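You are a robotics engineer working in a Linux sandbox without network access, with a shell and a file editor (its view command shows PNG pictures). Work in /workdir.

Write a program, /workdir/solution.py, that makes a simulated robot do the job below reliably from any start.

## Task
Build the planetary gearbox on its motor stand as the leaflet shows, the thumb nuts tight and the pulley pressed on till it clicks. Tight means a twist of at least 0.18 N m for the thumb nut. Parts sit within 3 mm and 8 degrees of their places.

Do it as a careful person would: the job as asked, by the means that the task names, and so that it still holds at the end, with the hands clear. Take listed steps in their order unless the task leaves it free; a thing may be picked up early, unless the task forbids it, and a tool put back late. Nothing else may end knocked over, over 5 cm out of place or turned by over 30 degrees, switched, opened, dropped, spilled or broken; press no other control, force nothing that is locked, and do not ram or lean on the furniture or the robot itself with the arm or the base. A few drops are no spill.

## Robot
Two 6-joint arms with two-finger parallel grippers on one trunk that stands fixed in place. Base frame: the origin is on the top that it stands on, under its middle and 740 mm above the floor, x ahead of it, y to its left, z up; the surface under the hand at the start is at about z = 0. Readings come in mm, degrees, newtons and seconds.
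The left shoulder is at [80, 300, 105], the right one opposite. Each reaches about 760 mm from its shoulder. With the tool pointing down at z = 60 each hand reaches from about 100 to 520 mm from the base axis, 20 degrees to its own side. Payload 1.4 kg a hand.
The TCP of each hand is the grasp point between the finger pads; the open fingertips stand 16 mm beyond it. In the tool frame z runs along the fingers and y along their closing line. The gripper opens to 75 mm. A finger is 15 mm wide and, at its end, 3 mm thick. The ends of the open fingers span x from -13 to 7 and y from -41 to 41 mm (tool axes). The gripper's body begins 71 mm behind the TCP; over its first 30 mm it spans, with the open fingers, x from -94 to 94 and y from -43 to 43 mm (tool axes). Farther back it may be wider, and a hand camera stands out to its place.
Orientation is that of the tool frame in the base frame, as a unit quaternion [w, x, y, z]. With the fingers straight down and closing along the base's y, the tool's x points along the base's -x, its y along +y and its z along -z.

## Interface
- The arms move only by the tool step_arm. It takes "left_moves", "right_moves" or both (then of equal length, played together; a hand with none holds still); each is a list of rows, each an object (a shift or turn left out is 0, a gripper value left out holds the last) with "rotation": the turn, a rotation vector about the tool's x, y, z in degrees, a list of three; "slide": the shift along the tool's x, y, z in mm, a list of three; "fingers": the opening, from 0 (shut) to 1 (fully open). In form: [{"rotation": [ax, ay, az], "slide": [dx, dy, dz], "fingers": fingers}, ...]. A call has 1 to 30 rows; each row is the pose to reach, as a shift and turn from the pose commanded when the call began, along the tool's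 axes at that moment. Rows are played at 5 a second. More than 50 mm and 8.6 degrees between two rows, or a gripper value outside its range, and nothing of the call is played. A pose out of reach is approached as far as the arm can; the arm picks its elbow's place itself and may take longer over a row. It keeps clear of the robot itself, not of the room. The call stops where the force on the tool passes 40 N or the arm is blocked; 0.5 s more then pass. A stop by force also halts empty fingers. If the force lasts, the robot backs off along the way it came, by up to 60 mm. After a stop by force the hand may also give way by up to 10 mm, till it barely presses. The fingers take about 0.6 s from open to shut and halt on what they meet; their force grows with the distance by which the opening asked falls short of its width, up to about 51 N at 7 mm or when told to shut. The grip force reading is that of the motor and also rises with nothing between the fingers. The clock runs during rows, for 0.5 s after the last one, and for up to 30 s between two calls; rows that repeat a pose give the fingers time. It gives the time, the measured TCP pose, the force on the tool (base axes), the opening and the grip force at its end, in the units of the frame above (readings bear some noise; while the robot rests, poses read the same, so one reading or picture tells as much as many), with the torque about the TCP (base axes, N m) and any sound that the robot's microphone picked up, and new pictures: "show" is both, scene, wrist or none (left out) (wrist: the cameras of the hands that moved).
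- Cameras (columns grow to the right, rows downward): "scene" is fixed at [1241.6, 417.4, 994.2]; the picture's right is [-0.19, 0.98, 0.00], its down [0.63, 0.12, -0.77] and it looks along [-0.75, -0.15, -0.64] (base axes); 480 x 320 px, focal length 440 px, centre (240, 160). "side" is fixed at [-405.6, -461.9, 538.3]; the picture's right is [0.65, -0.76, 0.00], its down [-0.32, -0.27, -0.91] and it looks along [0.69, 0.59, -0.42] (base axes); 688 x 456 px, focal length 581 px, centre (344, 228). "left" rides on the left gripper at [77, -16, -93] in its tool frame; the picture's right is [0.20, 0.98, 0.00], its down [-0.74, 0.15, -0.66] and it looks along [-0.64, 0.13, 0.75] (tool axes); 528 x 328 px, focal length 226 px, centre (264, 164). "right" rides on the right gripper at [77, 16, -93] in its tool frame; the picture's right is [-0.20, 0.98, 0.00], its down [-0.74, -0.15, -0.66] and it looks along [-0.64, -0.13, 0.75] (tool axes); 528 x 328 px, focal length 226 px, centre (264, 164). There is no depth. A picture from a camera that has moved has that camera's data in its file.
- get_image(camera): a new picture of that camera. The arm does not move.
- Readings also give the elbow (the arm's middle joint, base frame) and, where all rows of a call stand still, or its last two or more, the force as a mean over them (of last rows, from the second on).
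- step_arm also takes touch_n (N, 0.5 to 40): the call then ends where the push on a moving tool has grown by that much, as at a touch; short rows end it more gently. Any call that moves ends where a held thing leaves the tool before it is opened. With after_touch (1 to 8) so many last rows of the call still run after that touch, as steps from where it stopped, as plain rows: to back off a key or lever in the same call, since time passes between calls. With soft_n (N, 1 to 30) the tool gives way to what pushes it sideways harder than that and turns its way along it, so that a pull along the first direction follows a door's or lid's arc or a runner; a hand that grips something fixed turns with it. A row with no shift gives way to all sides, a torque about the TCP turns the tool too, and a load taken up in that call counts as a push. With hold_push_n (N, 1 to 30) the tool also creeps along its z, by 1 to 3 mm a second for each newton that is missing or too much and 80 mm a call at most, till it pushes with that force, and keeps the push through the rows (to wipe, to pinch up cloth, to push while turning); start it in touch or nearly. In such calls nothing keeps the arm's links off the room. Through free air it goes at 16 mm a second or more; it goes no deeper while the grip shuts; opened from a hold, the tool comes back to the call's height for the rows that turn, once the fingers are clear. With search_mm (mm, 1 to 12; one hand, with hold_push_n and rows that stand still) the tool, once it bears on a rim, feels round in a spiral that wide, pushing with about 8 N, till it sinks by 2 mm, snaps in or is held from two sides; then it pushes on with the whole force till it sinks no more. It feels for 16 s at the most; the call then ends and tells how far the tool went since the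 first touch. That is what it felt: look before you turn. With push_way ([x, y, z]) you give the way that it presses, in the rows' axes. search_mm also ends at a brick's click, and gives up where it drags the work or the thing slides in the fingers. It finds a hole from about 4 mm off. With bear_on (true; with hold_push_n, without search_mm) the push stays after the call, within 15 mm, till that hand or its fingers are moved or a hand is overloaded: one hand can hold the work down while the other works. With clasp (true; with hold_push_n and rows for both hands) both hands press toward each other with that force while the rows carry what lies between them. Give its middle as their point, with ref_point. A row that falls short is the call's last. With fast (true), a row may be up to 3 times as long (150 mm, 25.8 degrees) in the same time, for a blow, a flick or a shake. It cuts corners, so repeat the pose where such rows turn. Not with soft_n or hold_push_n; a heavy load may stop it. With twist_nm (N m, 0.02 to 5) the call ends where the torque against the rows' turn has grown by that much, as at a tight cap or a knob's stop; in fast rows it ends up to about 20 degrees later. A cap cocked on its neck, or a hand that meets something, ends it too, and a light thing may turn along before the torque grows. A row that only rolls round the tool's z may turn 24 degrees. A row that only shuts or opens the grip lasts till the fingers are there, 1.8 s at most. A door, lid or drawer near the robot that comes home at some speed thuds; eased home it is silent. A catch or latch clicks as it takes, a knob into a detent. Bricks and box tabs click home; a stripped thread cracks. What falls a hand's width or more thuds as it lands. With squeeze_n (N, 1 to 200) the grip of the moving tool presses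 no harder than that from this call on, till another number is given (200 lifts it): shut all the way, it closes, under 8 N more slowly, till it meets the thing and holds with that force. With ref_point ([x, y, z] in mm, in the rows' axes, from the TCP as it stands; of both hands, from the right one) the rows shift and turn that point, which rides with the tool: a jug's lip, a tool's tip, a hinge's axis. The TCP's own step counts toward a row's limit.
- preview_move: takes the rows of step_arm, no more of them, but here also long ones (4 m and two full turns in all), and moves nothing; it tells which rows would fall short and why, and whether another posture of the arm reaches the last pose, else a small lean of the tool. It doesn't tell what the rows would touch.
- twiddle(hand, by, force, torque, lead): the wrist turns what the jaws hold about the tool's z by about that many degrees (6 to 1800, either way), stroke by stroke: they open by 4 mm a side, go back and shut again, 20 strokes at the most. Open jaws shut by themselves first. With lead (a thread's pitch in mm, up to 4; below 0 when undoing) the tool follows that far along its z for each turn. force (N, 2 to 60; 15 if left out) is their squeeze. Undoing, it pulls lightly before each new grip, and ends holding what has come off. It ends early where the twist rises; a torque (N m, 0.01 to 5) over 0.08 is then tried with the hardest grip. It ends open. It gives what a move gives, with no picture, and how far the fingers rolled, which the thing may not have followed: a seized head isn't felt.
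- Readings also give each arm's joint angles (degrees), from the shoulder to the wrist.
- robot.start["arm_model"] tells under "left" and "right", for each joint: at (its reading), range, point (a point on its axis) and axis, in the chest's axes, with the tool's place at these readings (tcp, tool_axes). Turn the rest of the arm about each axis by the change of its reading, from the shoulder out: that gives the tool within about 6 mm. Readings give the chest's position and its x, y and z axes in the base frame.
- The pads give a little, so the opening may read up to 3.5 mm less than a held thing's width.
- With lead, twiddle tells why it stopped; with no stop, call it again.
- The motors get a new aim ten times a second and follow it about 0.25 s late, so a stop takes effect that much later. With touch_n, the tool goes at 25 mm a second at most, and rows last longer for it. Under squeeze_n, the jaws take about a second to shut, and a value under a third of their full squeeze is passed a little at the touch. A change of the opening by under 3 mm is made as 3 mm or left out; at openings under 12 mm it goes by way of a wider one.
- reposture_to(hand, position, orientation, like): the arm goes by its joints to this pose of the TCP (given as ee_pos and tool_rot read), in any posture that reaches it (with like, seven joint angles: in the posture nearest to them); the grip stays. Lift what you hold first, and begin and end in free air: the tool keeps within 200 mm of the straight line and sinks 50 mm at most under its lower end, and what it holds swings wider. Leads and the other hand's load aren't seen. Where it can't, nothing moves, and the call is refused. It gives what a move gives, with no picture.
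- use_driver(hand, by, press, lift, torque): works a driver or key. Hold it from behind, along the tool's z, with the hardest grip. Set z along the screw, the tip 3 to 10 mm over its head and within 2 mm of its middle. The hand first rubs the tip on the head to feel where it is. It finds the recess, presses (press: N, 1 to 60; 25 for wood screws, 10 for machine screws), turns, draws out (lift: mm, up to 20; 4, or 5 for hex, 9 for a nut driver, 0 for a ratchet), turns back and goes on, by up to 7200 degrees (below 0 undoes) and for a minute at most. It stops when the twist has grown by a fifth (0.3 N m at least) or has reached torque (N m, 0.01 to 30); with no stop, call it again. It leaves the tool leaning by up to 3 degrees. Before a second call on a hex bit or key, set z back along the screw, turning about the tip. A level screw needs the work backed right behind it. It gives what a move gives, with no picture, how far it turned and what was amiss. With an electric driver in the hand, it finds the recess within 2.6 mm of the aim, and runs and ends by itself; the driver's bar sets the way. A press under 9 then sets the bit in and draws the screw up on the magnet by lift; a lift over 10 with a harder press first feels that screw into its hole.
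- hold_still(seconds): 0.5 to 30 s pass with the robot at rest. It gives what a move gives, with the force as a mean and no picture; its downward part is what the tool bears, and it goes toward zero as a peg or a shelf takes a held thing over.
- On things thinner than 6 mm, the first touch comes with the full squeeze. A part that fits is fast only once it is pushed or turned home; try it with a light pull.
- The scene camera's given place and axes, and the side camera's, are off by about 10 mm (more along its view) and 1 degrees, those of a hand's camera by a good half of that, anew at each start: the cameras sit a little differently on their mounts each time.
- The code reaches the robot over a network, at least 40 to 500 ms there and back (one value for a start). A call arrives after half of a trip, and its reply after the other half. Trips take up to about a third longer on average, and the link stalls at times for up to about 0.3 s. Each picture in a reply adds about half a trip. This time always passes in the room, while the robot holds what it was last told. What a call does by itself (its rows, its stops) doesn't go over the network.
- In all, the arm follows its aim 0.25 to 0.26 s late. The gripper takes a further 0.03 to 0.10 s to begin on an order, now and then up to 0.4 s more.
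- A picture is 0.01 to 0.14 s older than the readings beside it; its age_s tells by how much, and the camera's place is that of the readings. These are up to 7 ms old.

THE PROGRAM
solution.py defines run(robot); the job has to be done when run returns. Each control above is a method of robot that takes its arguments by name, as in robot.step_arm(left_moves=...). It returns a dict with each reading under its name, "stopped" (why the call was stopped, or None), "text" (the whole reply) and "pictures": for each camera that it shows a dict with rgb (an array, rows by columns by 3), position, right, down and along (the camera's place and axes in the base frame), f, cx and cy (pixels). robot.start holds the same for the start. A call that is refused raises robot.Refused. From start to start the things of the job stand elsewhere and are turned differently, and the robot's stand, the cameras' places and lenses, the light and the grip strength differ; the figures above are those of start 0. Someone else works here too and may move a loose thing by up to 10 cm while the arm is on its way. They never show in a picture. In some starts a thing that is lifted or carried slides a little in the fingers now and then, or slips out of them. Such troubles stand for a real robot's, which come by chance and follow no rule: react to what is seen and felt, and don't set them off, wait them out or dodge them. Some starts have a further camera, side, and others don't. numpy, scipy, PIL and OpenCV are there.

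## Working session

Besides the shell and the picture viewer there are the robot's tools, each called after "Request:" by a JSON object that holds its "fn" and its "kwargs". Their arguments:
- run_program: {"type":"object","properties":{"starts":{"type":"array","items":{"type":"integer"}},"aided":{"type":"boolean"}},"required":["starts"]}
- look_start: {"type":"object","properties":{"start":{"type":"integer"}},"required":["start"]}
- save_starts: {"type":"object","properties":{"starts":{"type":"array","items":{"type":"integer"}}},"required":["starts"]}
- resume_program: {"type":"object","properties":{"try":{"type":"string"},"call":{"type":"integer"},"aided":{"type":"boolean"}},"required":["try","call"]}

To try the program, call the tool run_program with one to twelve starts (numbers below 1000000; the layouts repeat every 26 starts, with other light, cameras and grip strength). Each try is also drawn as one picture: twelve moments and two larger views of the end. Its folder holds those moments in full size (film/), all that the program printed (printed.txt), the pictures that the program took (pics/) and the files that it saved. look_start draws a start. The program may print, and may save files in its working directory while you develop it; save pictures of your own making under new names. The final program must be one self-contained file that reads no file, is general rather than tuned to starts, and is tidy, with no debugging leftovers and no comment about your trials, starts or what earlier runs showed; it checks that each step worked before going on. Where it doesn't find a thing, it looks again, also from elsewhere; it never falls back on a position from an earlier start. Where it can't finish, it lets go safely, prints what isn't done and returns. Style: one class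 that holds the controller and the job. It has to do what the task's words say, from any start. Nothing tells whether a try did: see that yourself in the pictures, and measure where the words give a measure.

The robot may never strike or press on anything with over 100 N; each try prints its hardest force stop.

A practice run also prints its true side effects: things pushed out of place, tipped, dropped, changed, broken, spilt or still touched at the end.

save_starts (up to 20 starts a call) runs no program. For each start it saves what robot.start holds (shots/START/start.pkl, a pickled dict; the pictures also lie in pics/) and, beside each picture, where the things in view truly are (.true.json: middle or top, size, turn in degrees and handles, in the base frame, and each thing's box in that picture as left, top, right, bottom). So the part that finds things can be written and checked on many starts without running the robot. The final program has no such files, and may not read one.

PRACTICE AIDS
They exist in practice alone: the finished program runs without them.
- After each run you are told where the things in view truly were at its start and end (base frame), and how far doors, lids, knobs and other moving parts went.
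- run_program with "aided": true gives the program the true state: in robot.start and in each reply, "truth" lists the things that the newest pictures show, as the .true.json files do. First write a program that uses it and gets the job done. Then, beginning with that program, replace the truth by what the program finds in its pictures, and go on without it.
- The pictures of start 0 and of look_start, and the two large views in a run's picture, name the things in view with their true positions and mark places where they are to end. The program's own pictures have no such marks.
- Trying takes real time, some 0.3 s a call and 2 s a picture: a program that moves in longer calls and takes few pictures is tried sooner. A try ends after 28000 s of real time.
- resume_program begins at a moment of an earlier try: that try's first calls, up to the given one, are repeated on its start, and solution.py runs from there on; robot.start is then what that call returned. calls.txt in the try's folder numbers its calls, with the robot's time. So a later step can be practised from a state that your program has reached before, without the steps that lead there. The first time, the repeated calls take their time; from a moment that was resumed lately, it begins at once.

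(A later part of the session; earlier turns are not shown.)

```bash
cd /workdir; cat > layouts.py <<'E'
import json, numpy as np, cv2, pickle, glob
tiles=[]
col={'gearbox motor stand':(0,0,0),'planet carrier':(160,160,160),'sun gear':(0,200,255),'planet gear':(0,0,255),'ring gear':(255,0,0),'geared carrier plate':(0,220,220),'output plate':(0,128,255),'gearbox cover':(120,120,60),'ball bearing':(255,0,255)}
names=set()
for i in range(26):
    T={}
    for f in glob.glob(f'shots/{i}/pics/*.true.json'):
        for t in json.load(open(f))['things']:
            T[(t['name'],tuple(t['centre']))]=t
    d=pickle.load(open(f'shots/{i}/start.pkl','rb'))
    im=np.full((280,400,3),255,np.uint8)
    P=lambda x,y:(int(200-y/4),int(200-x/4))
    for s in(300,-300): cv2.circle(im,P(60,s),12,(0,150,0),-1)
    cv2.circle(im,P(0,0),10,(0,150,0),-1)
    for t in T.values():
        names.add(t['name'])
        cv2.circle(im,P(*t['centre'][:2]),int(t['size'][0]/8),col.get(t['name'],(0,100,100)),2)
    for h in('left','right'): cv2.drawMarker(im,P(*d[h+'_ee_pos'][:2]),(0,150,0))
    cv2.putText(im,str(i),(5,20),0,0.7,(0,0,0),2); cv2.rectangle(im,(0,0),(399,279),(0,0,0))
    tiles.append(im)
    st=[t for t in T.values() if 'stand' in t['name']][0]
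    print(i,len(T),list(d['pictures']),st['centre'],st['yaw'],st['size'],d['left_ee_pos'],d['right_ee_pos'],d['chest position'], d['pictures']['left']['f'])
print(names)
while len(tiles)%4: tiles.append(tiles[0]*0)
cv2.imwrite('view/layouts.png',np.vstack([np.hstack(tiles[j:j+4]) for j in range(0,len(tiles),4)]))
E
python3 layouts.py
```

```text
0 16 ['scene', 'right', 'left', 'side'] [256.0, 202.0, 61.0] 69.0 [127.0, 132.0, 122.0] [398.5, 293.9, 127.2] [398.9, -295.1, 120.4] [0.0, 0.1, 105.0] 226.4
1 16 ['scene', 'right', 'left', 'side'] [331.0, 153.0, 61.0] 114.0 [127.0, 132.0, 122.0] [395.8, 294.4, 115.4] [399.0, -295.1, 121.1] [0.0, -0.0, 105.0] 226.4
2 16 ['scene', 'right', 'left', 'side'] [379.0, 89.0, 61.0] 87.0 [127.0, 132.0, 122.0] [398.4, 293.8, 115.6] [398.9, -295.0, 120.8] [-0.0, 0.0, 104.9] 226.4
3 16 ['scene', 'right', 'left', 'side'] [202.0, -173.0, 61.0] -38.0 [127.0, 132.0, 122.0] [398.1, 295.0, 118.5] [397.0, -295.5, 123.8] [0.0, -0.1, 105.0] 226.4
4 16 ['scene', 'right', 'left', 'side'] [251.0, 210.0, 61.0] 40.0 [127.0, 132.0, 122.0] [397.5, 295.2, 119.4] [395.0, -295.5, 124.4] [0.0, -0.1, 105.1] 226.4
5 16 ['scene', 'right', 'left', 'side'] [350.0, 149.0, 61.0] -93.0 [127.0, 132.0, 122.0] [397.7, 295.1, 115.9] [399.4, -295.3, 120.7] [0.0, -0.1, 105.1] 226.4
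6 16 ['scene', 'right', 'left', 'side'] [305.0, 167.0, 61.0] -40.0 [127.0, 132.0, 122.0] [398.9, 294.8, 116.2] [397.7, -294.9, 121.4] [0.1, -0.1, 105.0] 226.4
7 16 ['scene', 'right', 'left', 'side'] [439.0, 138.0, 61.0] -172.0 [127.0, 132.0, 122.0] [398.7, 295.0, 115.6] [397.6, -295.0, 120.7] [-0.1, 0.0, 104.9] 226.4
8 16 ['scene', 'right', 'left', 'side'] [226.0, -12.0, 61.0] -19.0 [127.0, 132.0, 122.0] [398.9, 294.7, 120.0] [384.5, -221.2, 126.1] [0.2, -0.2, 105.0] 226.4
9 16 ['scene', 'right', 'left', 'side'] [352.0, 188.0, 61.0] 178.0 [127.0, 132.0, 122.0] [397.1, 295.4, 130.8] [398.3, -294.5, 127.3] [-0.1, 0.0, 105.1] 226.4
10 16 ['scene', 'right', 'left', 'side'] [374.0, 117.0, 61.0] -85.0 [127.0, 132.0, 122.0] [397.5, 293.9, 122.8] [399.3, -295.7, 121.4] [-0.0, 0.1, 105.1] 226.4
11 16 ['scene', 'right', 'left', 'side'] [328.0, 76.0, 61.0] -60.0 [127.0, 132.0, 122.0] [398.1, 294.3, 114.9] [399.6, -295.3, 120.0] [0.3, 0.0, 105.0] 226.4
12 16 ['scene', 'right', 'left', 'side'] [323.0, 227.0, 61.0] 172.0 [127.0, 132.0, 122.0] [400.2, 294.6, 121.1] [400.1, -294.8, 104.9] [0.1, -0.0, 105.0] 226.4
13 16 ['scene', 'right', 'left', 'side'] [314.0, 146.0, 61.0] -66.0 [127.0, 132.0, 122.0] [394.4, 294.6, 121.3] [397.8, -294.3, 121.2] [-0.1, -0.1, 105.2] 226.4
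14 16 ['scene', 'right', 'left', 'side'] [395.0, 227.0, 61.0] 166.0 [127.0, 132.0, 122.0] [397.6, 294.6, 115.4] [399.1, -295.1, 120.6] [-0.1, 0.0, 105.0] 226.4
15 16 ['scene', 'right', 'left', 'side'] [356.0, 224.0, 61.0] -76.0 [127.0, 132.0, 122.0] [396.4, 294.6, 115.8] [398.6, -294.1, 120.7] [-0.1, -0.1, 104.9] 226.4
16 16 ['scene', 'right', 'left', 'side'] [431.0, 133.0, 61.0] 160.0 [127.0, 132.0, 122.0] [396.4, 294.5, 115.4] [398.4, -294.7, 120.7] [0.0, -0.0, 104.9] 226.4
17 16 ['scene', 'right', 'left', 'side'] [217.0, 284.0, 61.0] -1.0 [127.0, 132.0, 122.0] [399.4, 295.0, 124.3] [397.5, -294.5, 119.6] [0.0, 0.1, 105.1] 226.4
18 16 ['scene', 'right', 'left', 'side'] [392.0, 111.0, 61.0] -89.0 [127.0, 132.0, 122.0] [399.8, 294.3, 109.1] [398.5, -295.1, 120.8] [0.1, -0.1, 105.0] 226.4
19 16 ['scene', 'right', 'left', 'side'] [437.0, 212.0, 61.0] -72.0 [127.0, 132.0, 122.0] [393.5, 294.6, 141.6] [398.7, -294.3, 121.0] [-0.1, -0.1, 105.1] 226.4
20 16 ['scene', 'right', 'left', 'side'] [350.0, 116.0, 61.0] -69.0 [127.0, 132.0, 122.0] [397.0, 294.5, 115.7] [398.9, -295.2, 120.5] [-0.0, 0.0, 105.1] 226.4
21 16 ['scene', 'right', 'left', 'side'] [371.0, 80.0, 61.0] -81.0 [127.0, 132.0, 122.0] [398.4, 294.1, 115.0] [400.2, -294.7, 120.0] [0.0, -0.0, 104.9] 226.4
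22 16 ['scene', 'right', 'left', 'side'] [322.0, 208.0, 61.0] 93.0 [127.0, 132.0, 122.0] [392.4, 294.7, 129.7] [397.7, -294.1, 124.1] [0.1, 0.1, 105.0] 226.4
23 16 ['scene', 'right', 'left', 'side'] [362.0, 30.0, 61.0] -28.0 [127.0, 132.0, 122.0] [397.9, 294.8, 118.9] [308.1, -295.9, 124.2] [0.0, 0.1, 105.0] 226.4
24 16 ['scene', 'right', 'left', 'side'] [412.0, 86.0, 61.0] -89.0 [127.0, 132.0, 122.0] [397.7, 294.3, 128.9] [394.5, -294.7, 128.1] [0.1, 0.1, 105.0] 226.4
25 16 ['scene', 'right', 'left', 'side'] [354.0, 77.0, 61.0] -89.0 [127.0, 132.0, 122.0] [397.2, 294.4, 121.9] [400.1, -294.4, 119.5] [0.0, 0.2, 105.0] 226.4
{'geared carrier plate', 'gearbox cover', 'thumb nut', 'planet carrier', 'planet gear', 'gearbox motor stand', 'ring gear', 'ball bearing', 'sun gear', 'output plate'}
```

View /workdir/view/layouts.png

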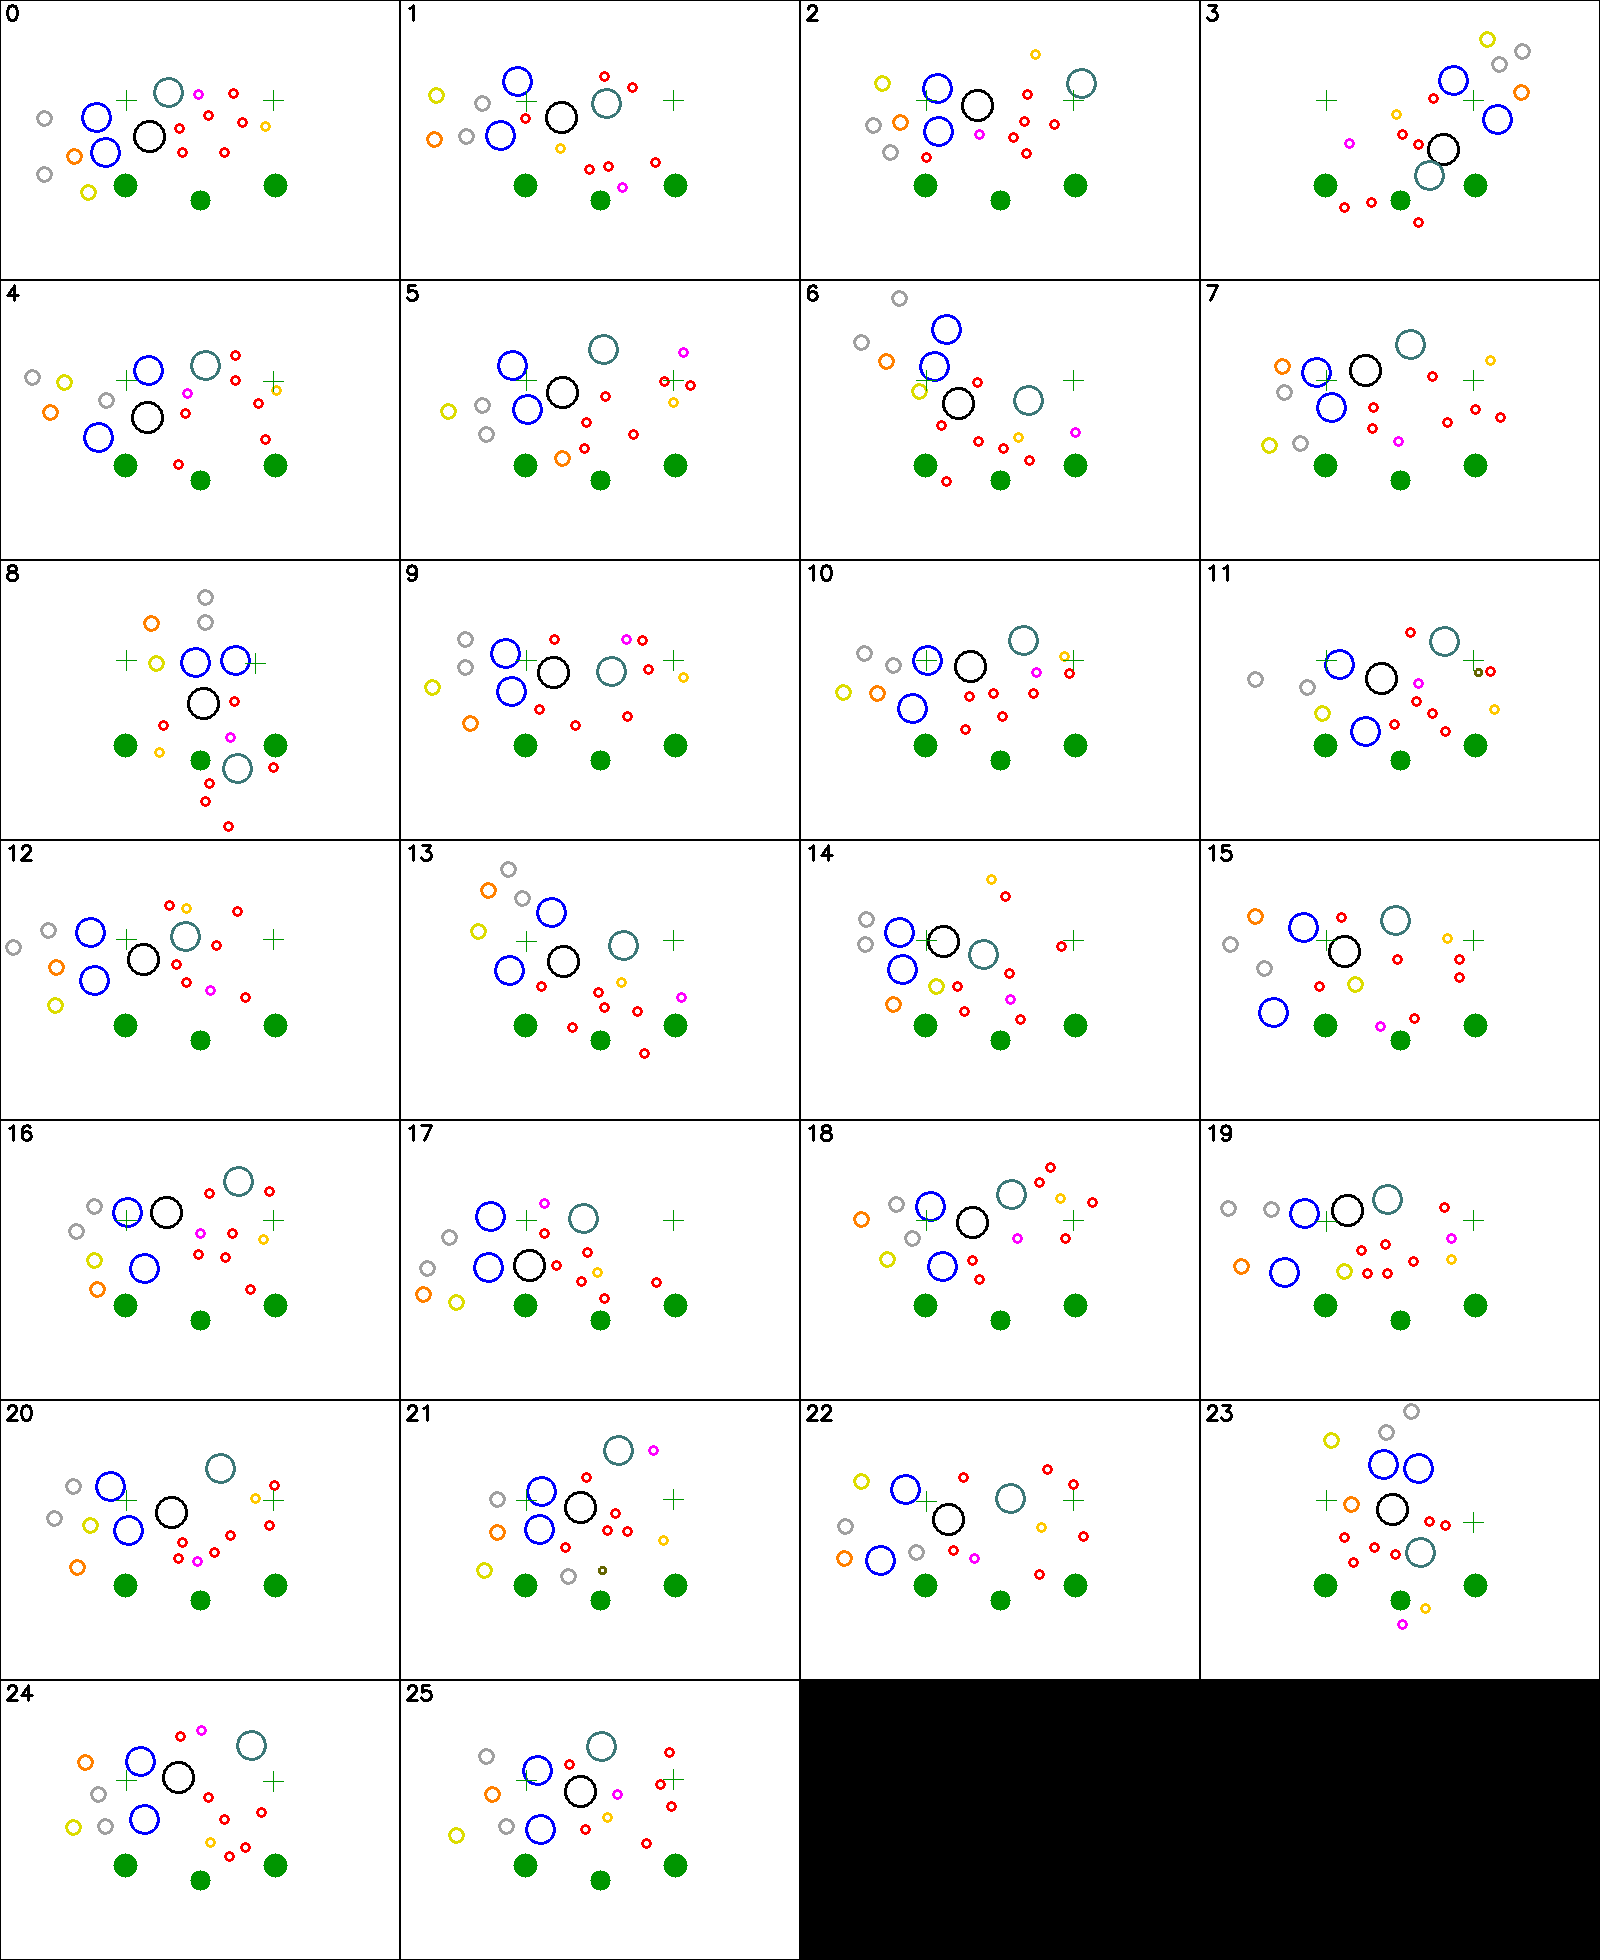

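```bash
cd /workdir; python3 - <<'E'
import pickle, numpy as np
d=pickle.load(open('shots/0/start.pkl','rb'))
def hit(p,u,v,z=0):
    r=p['along']+p['right']*(u-p['cx'])/p['f']+p['down']*(v-p['cy'])/p['f']
    return p['position']+r*(z-p['position'][2])/r[2]
p=d['pictures']['left']
print(hit(p,215,93),hit(p,505,190))
p=d['pictures']['side']
print(hit(p,228,188),hit(p,357,226))
for i in (1,2,4):
  d=pickle.load(open(f'shots/{i}/start.pkl','rb'))
  print(d['pictures']['side']['position'])
E
cat > solution.py <<'E'
import os, sys, time
def run(robot):
    print(os.getcwd(), os.listdir('.'), sys.path, os.path.exists('/workdir/layouts.py'), os.cpu_count())
    print([a for a in dir(robot) if not a.startswith('_')])
    r = robot.step_arm(left_moves=[{"slide":[0,0,-20]},{"slide":[0,0,-40]}], show='wrist')
    print(r['text']); print(list(r))
    r = robot.preview_move(left_moves=[{"slide":[0,0,-20]},{"slide":[-400,0,-40]}])
    print(r)
    r = robot.hold_still(seconds=0.5)
    print(r['text'])
    r = robot.get_image(camera='left')
    print(r['text'], list(r))
    r = robot.reposture_to(hand='left', position=[300,300,200], orientation=[0,0,1,0])
    print(r['text'])
    print(robot.start.get('truth'))
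E
```

```text
[424.32292748 246.36808662   0.        ] [481.90553987 653.68619908   0.        ]
[471.87086702 687.68936923   0.        ] [506.74305715 282.58199113   0.        ]
[ -66.1  286.4 1148.1]
[   4.   100.5 1088.7]
[  11.5  500.  1137. ]
```

Request:
{"fn": "run_program", "kwargs": {"starts": [0], "aided": true}}

```text
start 0: the program crashed; ended at 3 s after 5 calls; force stops 0; side effects: none; picture: runs/004_start0/film.png
truly, at the start (base frame, mm): gearbox motor stand middle [256.0, 202.0, 61.0], turned 69.0 degrees; planet carrier middle [101.0, 621.0, 12.0], turned 119.0 degrees; sun gear middle [295.0, -263.0, 7.0], turned 133.0 degrees; planet gear middle [190.0, -99.0, 7.0], turned -130.0 degrees; planet gear middle [288.0, 81.0, 7.0], turned -3.0 degrees; planet gear middle [339.0, -35.0, 7.0], turned -12.0 degrees; ring gear middle [330.0, 415.0, 12.0], turned -86.0 degrees; geared carrier plate middle [30.0, 448.0, 12.0], turned 177.0 degrees; planet carrier middle [327.0, 621.0, 12.0], turned -120.0 degrees; planet gear middle [312.0, -169.0, 7.0], turned 52.0 degrees; planet gear middle [190.0, 72.0, 7.0], turned -56.0 degrees; planet gear middle [428.0, -135.0, 7.0], turned 46.0 degrees; ring gear middle [192.0, 378.0, 12.0], turned -88.0 degrees; output plate middle [176.0, 501.0, 18.0], turned -160.0 degrees; gearbox cover middle [430.0, 125.0, 7.0], turned -17.0 degrees; ball bearing middle [422.0, 7.0, 5.0], turned -82.0 degrees
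truly, at the end (base frame, mm): gearbox motor stand middle [256.0, 202.0, 61.0], turned 69.0 degrees; planet carrier middle [101.0, 621.0, 12.0], turned 119.0 degrees; sun gear middle [295.0, -263.0, 7.0], turned 133.0 degrees; planet gear middle [190.0, -99.0, 7.0], turned -130.0 degrees; planet gear middle [288.0, 81.0, 7.0], turned -3.0 degrees; planet gear middle [339.0, -35.0, 7.0], turned -12.0 degrees; ring gear middle [330.0, 415.0, 12.0], turned -86.0 degrees; geared carrier plate middle [30.0, 448.0, 12.0], turned 177.0 degrees; planet carrier middle [327.0, 621.0, 12.0], turned -120.0 degrees; planet gear middle [312.0, -169.0, 7.0], turned 52.0 degrees; planet gear middle [190.0, 72.0, 7.0], turned -56.0 degrees; planet gear middle [428.0, -135.0, 7.0], turned 46.0 degrees; ring gear middle [192.0, 378.0, 12.0], turned -88.0 degrees; output plate middle [176.0, 501.0, 18.0], turned -160.0 degrees; gearbox cover middle [430.0, 125.0, 7.0], turned -17.0 degrees; ball bearing middle [422.0, 7.0, 5.0], turned -82.0 degrees
entre': [327.0, 621.0, 12.0], 'size': [63.0, 70.0, 23.0], 'yaw': -120.0, 'tilt': 0, 'foot_top_z': [0.0, 23.0]}, {'name': 'planet gear', 'centre': [312.0, -169.0, 7.0], 'size': [34.0, 34.0, 14.0], 'yaw': 52.0, 'tilt': 0, 'foot_top_z': [0.0, 14.0]}, {'name': 'planet gear', 'centre': [190.0, 72.0, 7.0], 'size': [34.0, 34.0, 14.0], 'yaw': -56.0, 'tilt': 0, 'foot_top_z': [0.0, 14.0]}, {'name': 'planet gear', 'centre': [428.0, -135.0, 7.0], 'size': [34.0, 34.0, 14.0], 'yaw': 46.0, 'tilt': 0, 'foot_top_z': [0.0, 14.0]}, {'name': 'ring gear', 'centre': [192.0, 378.0, 12.0], 'size': [119.0, 116.0, 24.0], 'yaw': -88.0, 'tilt': 0, 'foot_top_z': [0.0, 25.0]}, {'name': 'output plate', 'centre': [176.0, 501.0, 18.0], 'size': [63.0, 70.0, 36.0], 'yaw': -160.0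, 'tilt': 0, 'foot_top_z': [0.0, 36.0]}, {'name': 'gearbox cover', 'centre': [430.0, 125.0, 7.0], 'size': [119.0, 116.0, 13.0], 'yaw': -17.0, 'tilt': 0, 'foot_top_z': [0.0, 13.0]}, {'name': 'ball bearing', 'centre': [422.0, 7.0, 5.0], 'size': [32.0, 32.0, 9.0], 'yaw': -82.0, 'tilt': 0, 'foot_top_z': [0.0, 9.0]}], 'pictures': {}}
time_s: 2.4
left_ee_pos: [397.5, 293.6, 154.5]
left_tool_rot: [0.005, -0.001, 1.0, -0.007]
left_ft_force: [-1.9, 0.2, -1.9]
left_mean force: [-2.33, -0.05, -0.92]
left_moment: [0.0, -0.04, 0.02]
left_width: 75.0
left_grip_force: 0.0
left_joint angles: [0.6, 25.1, 0.0, 67.0, 87.3, 89.2, 0.6]
left_elbow: [191.9, 299.0, 344.0]
right_ee_pos: [399.0, -294.8, 120.3]
right_tool_rot: [-0.01, -0.004, 1.0, 0.006]
right_ft_force: [-1.0, 0.2, -0.5]
right_mean force: [0.17, 0.0, 0.17]
right_moment: [0.01, 0.04, 0.0]
right_width: 75.0
right_grip_force: 0.0
right_joint angles: [0.5, 26.0, 0.0, 73.8, 81.3, 89.3, 0.0]
right_elbow: [196.0, -299.0, 342.0]
chest position: [0.0, 0.1, 105.0]
chest axes: [[1.0, 0.0, 0.0], [0.0, 1.0, 0.0], [0.0, 0.0, 1.0]]
taken ['stopped', 'text', 'taken', 'truth', 'pictures']
Traceback (most recent call last):
  File "solution.py", line 13, in run
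    r = robot.reposture_to(hand='left', position=[300,300,200], orientation=[0,0,1,0])
Refused: it found no way there; nothing moved
```

```bash
cd /workdir; ls -R runs/004_start0 | head -40; cut -c1-700 runs/004_start0/printed.txt | head -70; cat runs/004_start0/calls.txt
```

```text
runs/004_start0:
calls.txt
film
film.png
pics
printed.txt
solution.py

runs/004_start0/film:
00_0s.png
01_0s.png
02_0s.png
03_0s.png
04_0s.png
05_0s.png
06_3s.png
07_3s.png
08_3s.png
09_3s.png
10_3s.png
11_3s.png

runs/004_start0/pics:
000_left.json
000_left.png
000_right.json
000_right.png
000_scene.json
000_scene.png
000_side.json
000_side.png
001_left.json
001_left.png
004_left.json
004_left.png
['Refused', 'start']
time_s: 1.0
left_ee_pos: [397.8, 293.6, 154.6]
left_tool_rot: [0.006, -0.001, 1.0, -0.007]
left_ft_force: [0.3, 0.3, 0.8]
left_moment: [0.02, -0.01, -0.01]
left_width: 75.0
left_grip_force: 0.1
left_joint angles: [0.6, 25.1, 0.0, 67.0, 87.2, 89.2, 0.7]
left_elbow: [191.9, 299.0, 344.0]
left hand out of reach, approached as far as the arm can: row 2 (row 2: joint 4 at its end (1 is at the shoulder); short by 14.0 mm and 0.0 degrees)
right_ee_pos: [399.0, -294.8, 120.3]
right_tool_rot: [-0.01, -0.004, 1.0, 0.006]
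right_ft_force: [-0.4, -0.7, -0.1]
right_moment: [0.0, 0.02, -0.04]
right_width: 75.0
right_grip_force: 0.2
right_joint angles: [0.5, 26.0, 0.0, 73.8, 81.3, 89.3, 0.0]
right_elbow: [196.0, -299.0, 342.0]
left joints allow a turn about the tool's z of: [120.0, -120.0]
chest position: [0.0, 0.1, 105.0]
chest axes: [[1.0, 0.0, 0.0], [0.0, 1.0, 0.0], [0.0, 0.0, 1.0]]
['stopped', 'text', 'time_s', 'left_ee_pos', 'left_tool_rot', 'left_ft_force', 'left_moment', 'left_width', 'left_grip_force', 'left_joint angles', 'left_elbow', 'left hand out of reach, approached as far as the arm can', 'right_ee_pos', 'right_tool_rot', 'right_ft_force', 'right_moment', 'right_width', 'right_grip_force', 'right_joint angles', 'right_elbow', "left joints allow a turn about the tool's z of", 'chest position', 'chest axes', 'truth', 'pictures']
{'stopped': None, 'text': 'left hand would fall short: row 1, 2 (row 1: joint 4 at its end (1 is at the shoulder); short by 19.0 mm and 0.0 degrees; no clear posture reaches the last pose from here)', 'left hand would fall short': 'row 1, 2 (row 1: joint 4 at its end (1 is at the shoulder); short by 19.0 mm and 0.0 degrees; no clear posture reaches the last pose from here)', 'truth': [{'name': 'gearbox motor stand', 'centre': [256.0, 202.0, 61.0], 'size': [127.0, 132.0, 122.0], 'yaw': 69.0, 'tilt': 0, 'foot_top_z': [0.0, 122.0]}, {'name': 'planet carrier', 'centre': [101.0, 621.0, 12.0], 'size': [63.0, 70.0, 23.0], 'yaw': 119.0, 'tilt': 0, 'foot_top_z': [0.0, 23.0]}, {'name': 'sun gear', 'ce
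time_s: 2.4
left_ee_pos: [397.5, 293.6, 154.5]
left_tool_rot: [0.005, -0.001, 1.0, -0.007]
left_ft_force: [-1.9, 0.2, -1.9]
left_mean force: [-2.33, -0.05, -0.92]
left_moment: [0.0, -0.04, 0.02]
left_width: 75.0
left_grip_force: 0.0
left_joint angles: [0.6, 25.1, 0.0, 67.0, 87.3, 89.2, 0.6]
left_elbow: [191.9, 299.0, 344.0]
right_ee_pos: [399.0, -294.8, 120.3]
right_tool_rot: [-0.01, -0.004, 1.0, 0.006]
right_ft_force: [-1.0, 0.2, -0.5]
right_mean force: [0.17, 0.0, 0.17]
right_moment: [0.01, 0.04, 0.0]
right_width: 75.0
right_grip_force: 0.0
right_joint angles: [0.5, 26.0, 0.0, 73.8, 81.3, 89.3, 0.0]
right_elbow: [196.0, -299.0, 342.0]
chest position: [0.0, 0.1, 105.0]
chest axes: [[1.0, 0.0, 0.0], [0.0, 1.0, 0.0], [0.0, 0.0, 1.0]]
taken ['stopped', 'text', 'taken', 'truth', 'pictures']
Traceback (most recent call last):
  File "solution.py", line 13, in run
    r = robot.reposture_to(hand='left', position=[300,300,200], orientation=[0,0,1,0])
Refused: it found no way there; nothing moved
1 1.0 s step_arm
2 1.2 s preview_move
3 2.4 s hold_still
4 2.6 s get_image
```

```bash
cd /workdir; python3 - <<'E'
import pickle, numpy as np, cv2
d=pickle.load(open('shots/1/start.pkl','rb'))
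def hit(p,u,v,z=0):
    r=p['along']+p['right']*(u-p['cx'])/p['f']+p['down']*(v-p['cy'])/p['f']
    return p['position']+r*(z-p['position'][2])/r[2]
p=d['pictures']['side']
print(hit(p,105,165),hit(p,300,100),[hit(p,33,28,z) for z in (150,200,250,300)])
p=d['pictures']['scene']
print([hit(p,211,273,z) for z in (150,200,250,300)])
ims=[cv2.imread(f'shots/{i}/pics/000_side.png') for i in range(26)]
for k in range(2):
  cv2.imwrite(f'view/sides{k}.png',np.vstack([np.hstack(ims[k*9+j*3:k*9+j*3+3]) for j in range(3)]))
E
```

```text
[560.24621015 607.96877323   0.        ] [585.22414451 181.42917618   0.        ] [array([806.06720004, 646.28464083, 150.        ]), array([762.37582643, 628.25615467, 200.        ]), array([718.68445281, 610.2276685 , 250.        ]), array([674.9930792 , 592.19918234, 300.        ])]
[array([625.17555341, 178.46065873, 150.        ]), array([659.52663797, 183.94898486, 200.        ]), array([693.87772253, 189.43731098, 250.        ]), array([728.22880709, 194.9256371 , 300.        ])]
```

View /workdir/view/sides0.png

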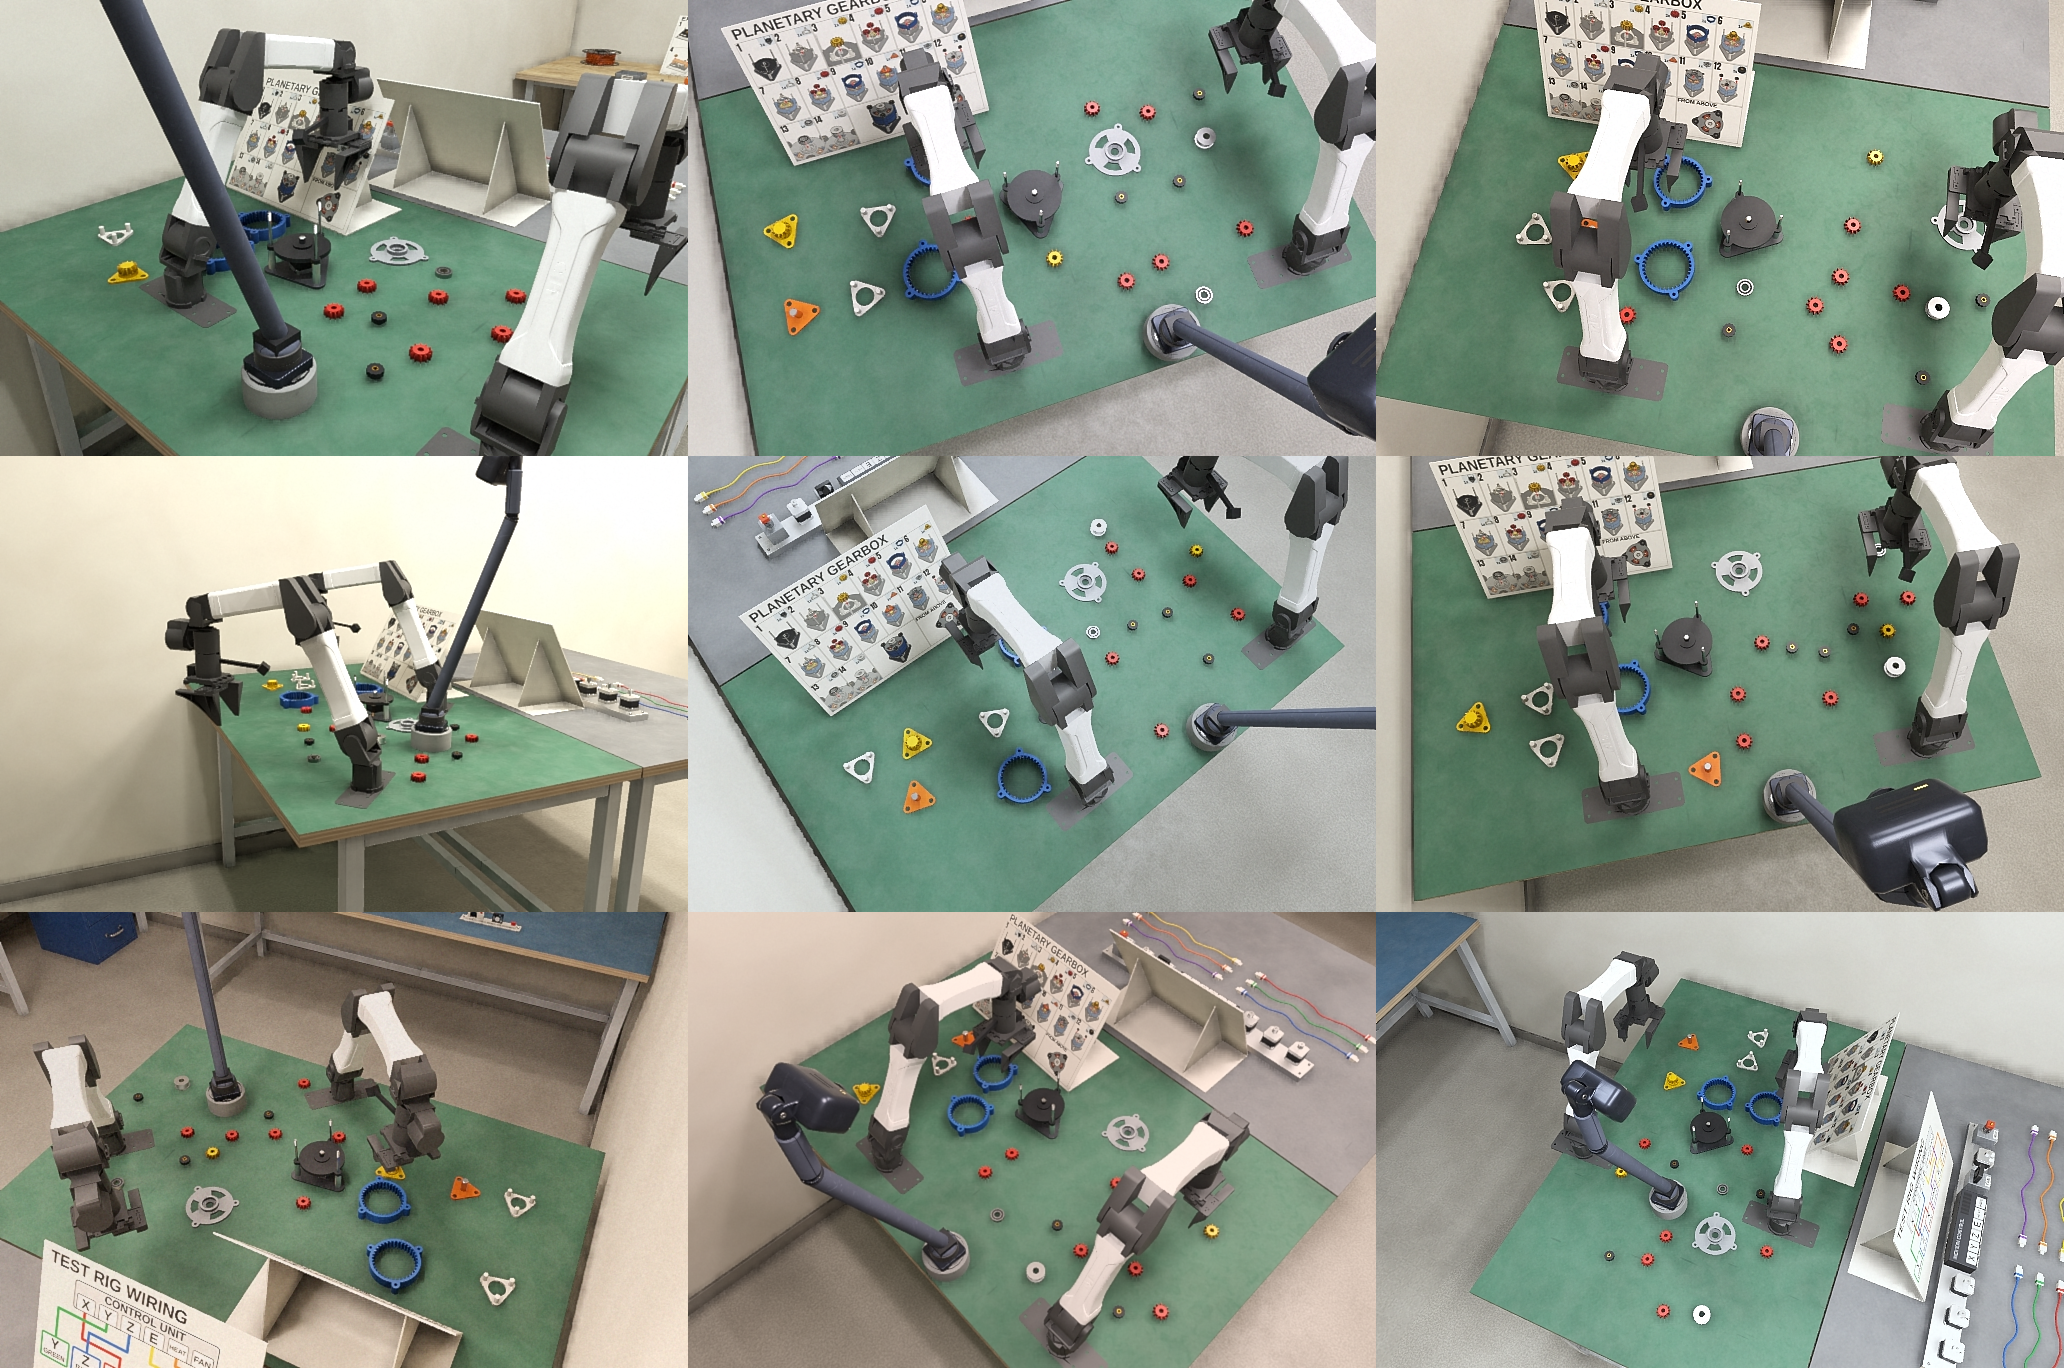

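```bash
mkdir -p /workdir/dev && cd /workdir/dev && cat > base.py <<'E'
import numpy as np, cv2, pickle, time
from scipy.spatial.transform import Rotation as Rot
from scipy.optimize import least_squares
np.set_printoptions(precision=2, suppress=True, linewidth=160)
def rv(v): return cv2.Rodrigues(np.asarray(v,float))[0]
def logR(R): return Rot.from_matrix(R).as_rotvec()
def Rx(a): return rv([np.radians(a),0,0])
def Ry(a): return rv([0,np.radians(a),0])
def Rz(a): return rv([0,0,np.radians(a)])
def mk(R=np.eye(3),p=(0,0,0)):
    T=np.eye(4); T[:3,:3]=R; T[:3,3]=p; return T
def inv(T): return mk(T[:3,:3].T,-T[:3,:3].T@T[:3,3])
def quat2R(q): return Rot.from_quat([q[1],q[2],q[3],q[0]]).as_matrix()
def R2quat(R):
    q=Rot.from_matrix(R).as_quat(); return [float(q[3]),float(q[0]),float(q[1]),float(q[2])]
DOWN=np.diag([-1.,1,-1])
def camT(p):
    M=np.column_stack([p['right'],p['down'],p['along']]); U,_,V=np.linalg.svd(M)
    return mk(U@V,p['position'])
def pose(r,h): return mk(quat2R(r[h+'_tool_rot']),r[h+'_ee_pos'])
class Kin:
    def __init__(s,start,h):
        m=start['arm_model'][h]; s.h=h
        I=[0,1,3,4,5,6]
        s.at=np.array(m['at'])[I]; s.rng=np.array(m['range'])[I]
        c=np.array([0,0,105.])
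        s.pt=np.array(m['point'])[I]+c; s.ax=np.array(m['axis'])[I]; s.ax/=np.linalg.norm(s.ax,axis=1)[:,None]
        U,_,V=np.linalg.svd(np.array(m['tool_axes']).T)
        s.T0=mk(U@V,np.array(m['tcp'])+c)
    def fk(s,q,jac=False):
        T=np.eye(4); A=[];P=[]
        for i in range(6):
            A.append(T[:3,:3]@s.ax[i]); P.append(T[:3,:3]@s.pt[i]+T[:3,3])
            R=rv(s.ax[i]*np.radians(q[i]-s.at[i])); T=T@mk(R,s.pt[i]-R@s.pt[i])
        T=T@s.T0
        if jac:
            A=np.array(A);P=np.array(P)
            return T,np.vstack([np.cross(A,T[:3,3]-P).T,A.T]),P
        return T
    def ik(s,T,q0=None,margin=0):
        q=np.array(s.at if q0 is None else q0,float)
        for it in range(60):
            C,J,_=s.fk(q,True)
            e=np.r_[T[:3,3]-C[:3,3],200*logR(T[:3,:3]@C[:3,:3].T)]
            if np.linalg.norm(e)<0.02: break
            J=J.copy(); J[3:]*=200
            d=np.degrees(np.linalg.solve(J.T@J+25*np.eye(6),J.T@e)); d*=min(1,25/np.abs(d).max())
            q=np.clip(q+d,s.rng[:,0]+margin,s.rng[:,1]-margin)
        return q,np.linalg.norm(e)
class Bot:
    def __init__(s,robot):
        s.robot=robot; s.r=robot.start
        s.kin={h:Kin(robot.start,h) for h in('left','right')} if 'arm_model' in robot.start else pickle.load(open('/workdir/dev/kin.pkl','rb'))
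        s.cmd={h:pose(s.r,h) for h in('left','right')}
        s.log=[]
    def q(s,h): return np.array(s.r[h+'_joint angles'])[[0,1,3,4,5,6]]
    def pose(s,h): return pose(s.r,h)
    def rows(s,h,Ts,fingers=None,**kw):
        C=s.cmd[h]; rows=[]
        for T in Ts:
            D=inv(C)@T
            row={'slide':[float(x) for x in D[:3,3]],'rotation':[float(x) for x in np.degrees(logR(D[:3,:3]))]}
            if fingers is not None: row['fingers']=float(fingers)
            rows.append(row)
        s.r=s.robot.step_arm(**{h+'_moves':rows},**kw)
        s.cmd[h]=Ts[-1].copy()
        if s.r['stopped']: print('STOP',s.r['stopped']); s.cmd[h]=s.pose(h)
        for k in s.r:
            if 'reach' in k or 'sound' in k: print(k,s.r[k])
        return s.r
    def line(s,h,T,step=30,ang=7,**kw):
        C=s.cmd[h]; w=logR(T[:3,:3]@C[:3,:3].T); d=T[:3,3]-C[:3,3]
        n=max(1,int(np.ceil(max(np.linalg.norm(d)/step,np.degrees(np.linalg.norm(w))/ang))))
        Ts=[mk(rv(w*k/n)@C[:3,:3],C[:3,3]+d*k/n) for k in range(1,n+1)]
        return s.play(h,Ts,**kw)
    def play(s,h,Ts,show=None,**kw):
        for i in range(0,len(Ts),20):
            last=i+20>=len(Ts)
            r=s.rows(h,Ts[i:i+20],**kw,**({'show':show} if show and last else {}))
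            if r['stopped']: break
        return r
    def joint(s,h,q1,**kw):
        k=s.kin[h]; q0,_=k.ik(s.cmd[h],s.q(h))
        n=1
        while True:
            Ts=[k.fk(q0+(q1-q0)*j/n) for j in range(n+1)]
            ok=all(np.linalg.norm(a[:3,3]-b[:3,3])<40 and np.degrees(np.linalg.norm(logR(a[:3,:3].T@b[:3,:3])))<8 for a,b in zip(Ts,Ts[1:]))
            if ok: break
            n+=1
        return s.play(h,Ts[1:],**kw)
    def pic(s,h,tag=''):
        s.r=s.robot.hold_still(seconds=0.5)
        r=s.robot.get_image(camera=h); p=r['pictures'][h]
        s.log.append(dict(tag=tag,h=h,pic=p,r={k:v for k,v in s.r.items() if k not in('pictures','text')},cmd=s.cmd.get(h),truth=r.get('truth')))
        return p
    def save(s,f='log.pkl'): pickle.dump(s.log,open(f,'wb'))
def camtool(start,h): return inv(pose(start,h))@camT(start['pictures'][h])
def look_q(k,X,pos,direction,q0,margin=3,roll0=0):
    """joint angles that put the camera at pos, looking along direction"""
    direction=np.array(direction,float); direction/=np.linalg.norm(direction)
    def f(q):
        C=k.fk(q)@X
        return np.r_[C[:3,3]-pos,200*(C[:3,2]-direction),0.02*(q[4]-90),0.02*(q[5]-roll0)]
    r=least_squares(f,np.clip(q0,k.rng[:,0]+margin+.1,k.rng[:,1]-margin-.1),bounds=(k.rng[:,0]+margin,k.rng[:,1]-margin))
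    return r.x,np.linalg.norm(r.fun[:6])
E
cd /workdir; python3 - <<'E'
import sys; sys.path.insert(0,'dev')
from base import *
d=pickle.load(open('shots/1/start.pkl','rb'))
K={h:Kin(d,h) for h in('left','right')}
pickle.dump(K,open('dev/kin.pkl','wb'))
for h in K:
    print(h,camtool(d,h).round(4))
    k=K[h]
    print(k.fk(k.at),pose(d,h))
    for q in ([0,0,90,90,90,0],[10,0,90,90,90,0],[0,0,90,90,100,0],[0,0,90,90,90,10]):
        T,J,P=k.fk(np.array(q,float),True); print(q); print(T[:3].round(4)); 
    print(k.fk(np.array([0,0,90,90,90,0.]),True)[2])
E
cat > solution.py <<'E'
import sys; sys.path.insert(0,'/workdir/dev')
from base import *
def run(robot):
    b=Bot(robot); h='left'; k=b.kin[h]; X=camtool(robot.start,h)
    BL=np.array([560,608,0.]); BR=np.array([585,181,0.]); up=np.array([130,7,270.]); n=np.cross(BR-BL,up); n/=np.linalg.norm(n)
    print(n)
    b.joint(h,np.array([0,0,75,70,90,0.]))
    for (u,v,dist) in [(0.5,0.55,300),(0.2,0.7,170),(0.5,0.7,170),(0.8,0.7,170),(0.8,0.4,170),(0.5,0.4,170),(0.2,0.4,170),(0.25,0.15,190),(0.5,0.15,190),(0.75,0.15,190)]:
        P=BL+(BR-BL)*u+up*v
        pos=P+n*dist
        dirn=Ry(-15)@-n
        q,e=look_q(k,X,pos,dirn,b.q(h))
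        T=k.fk(q); tip=T[:3,3]+16*T[:3,2]
        print(q,e,'clear',(tip-BL)@n,tip)
        b.joint(h,q); b.pic(h)
        print(b.q(h)-q, b.pose(h)[:3,3]-T[:3,3], np.degrees(logR(b.pose(h)[:3,:3]@T[:3,:3].T)))
    b.save()
E
```

```text
left [[  0.2   -0.74  -0.64  76.22]
 [  0.98   0.15   0.13 -16.27]
 [  0.    -0.66   0.75 -92.75]
 [  0.     0.     0.     1.  ]]
[[ -1.    -0.    -0.02 395.8 ]
 [ -0.     1.    -0.01 294.3 ]
 [  0.02  -0.01  -1.   115.4 ]
 [  0.     0.     0.     1.  ]] [[ -1.    -0.    -0.02 395.8 ]
 [ -0.     1.    -0.01 294.4 ]
 [  0.02  -0.01  -1.   115.4 ]
 [  0.     0.     0.     1.  ]]
[0, 0, 90, 90, 90, 0]
[[ -1.     0.    -0.   280.99]
 [  0.     1.    -0.   299.97]
 [  0.    -0.    -1.   188.66]]
[10, 0, 90, 90, 90, 0]
[[ -0.98   0.17  -0.   277.63]
 [  0.17   0.98  -0.   261.6 ]
 [  0.    -0.    -1.   188.66]]
[0, 0, 90, 90, 100, 0]
[[ -1.     0.    -0.   280.99]
 [  0.     0.98   0.17 328.86]
 [  0.     0.17  -0.98 191.18]]
[0, 0, 90, 90, 90, 10]
[[ -0.98  -0.17  -0.   281.66]
 [ -0.17   0.98  -0.   292.32]
 [  0.    -0.    -1.   188.66]]
[[ 60.   300.    64.1 ]
 [ 80.   299.99 105.  ]
 [ 79.96 299.93 368.99]
 [324.97 299.96 428.96]
 [364.54 300.01 355.03]
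 [325.04 299.98 319.74]]
right [[ -0.2   -0.74  -0.64  78.24]
 [  0.98  -0.15  -0.13  15.92]
 [  0.    -0.66   0.75 -93.6 ]
 [  0.     0.     0.     1.  ]]
[[  -1.     -0.02   -0.02  399.  ]
 [  -0.02    1.      0.01 -295.2 ]
 [   0.02    0.01   -1.    120.8 ]
 [   0.      0.      0.      1.  ]] [[  -1.     -0.02   -0.02  399.  ]
 [  -0.02    1.      0.01 -295.1 ]
 [   0.02    0.01   -1.    121.1 ]
 [   0.      0.      0.      1.  ]]
[0, 0, 90, 90, 90, 0]
[[  -1.     -0.     -0.    280.98]
 [  -0.      1.     -0.   -300.01]
 [   0.     -0.     -1.    188.73]]
[10, 0, 90, 90, 90, 0]
[[  -0.98   -0.17   -0.    277.63]
 [  -0.17    0.98   -0.   -261.64]
 [   0.     -0.     -1.    188.73]]
[0, 0, 90, 90, 100, 0]
[[  -1.     -0.     -0.    280.98]
 [  -0.      0.98   -0.17 -328.89]
 [   0.     -0.17   -0.98  191.26]]
[0, 0, 90, 90, 90, 10]
[[  -0.98    0.17   -0.    281.65]
 [   0.17    0.98   -0.   -292.37]
 [   0.     -0.     -1.    188.73]]
[[  60.   -300.     64.1 ]
 [  80.   -299.98  105.  ]
 [  79.97 -300.01  369.05]
 [ 324.98 -299.95  429.05]
 [ 364.48 -299.99  355.02]
 [ 324.99 -299.99  319.73]]
```

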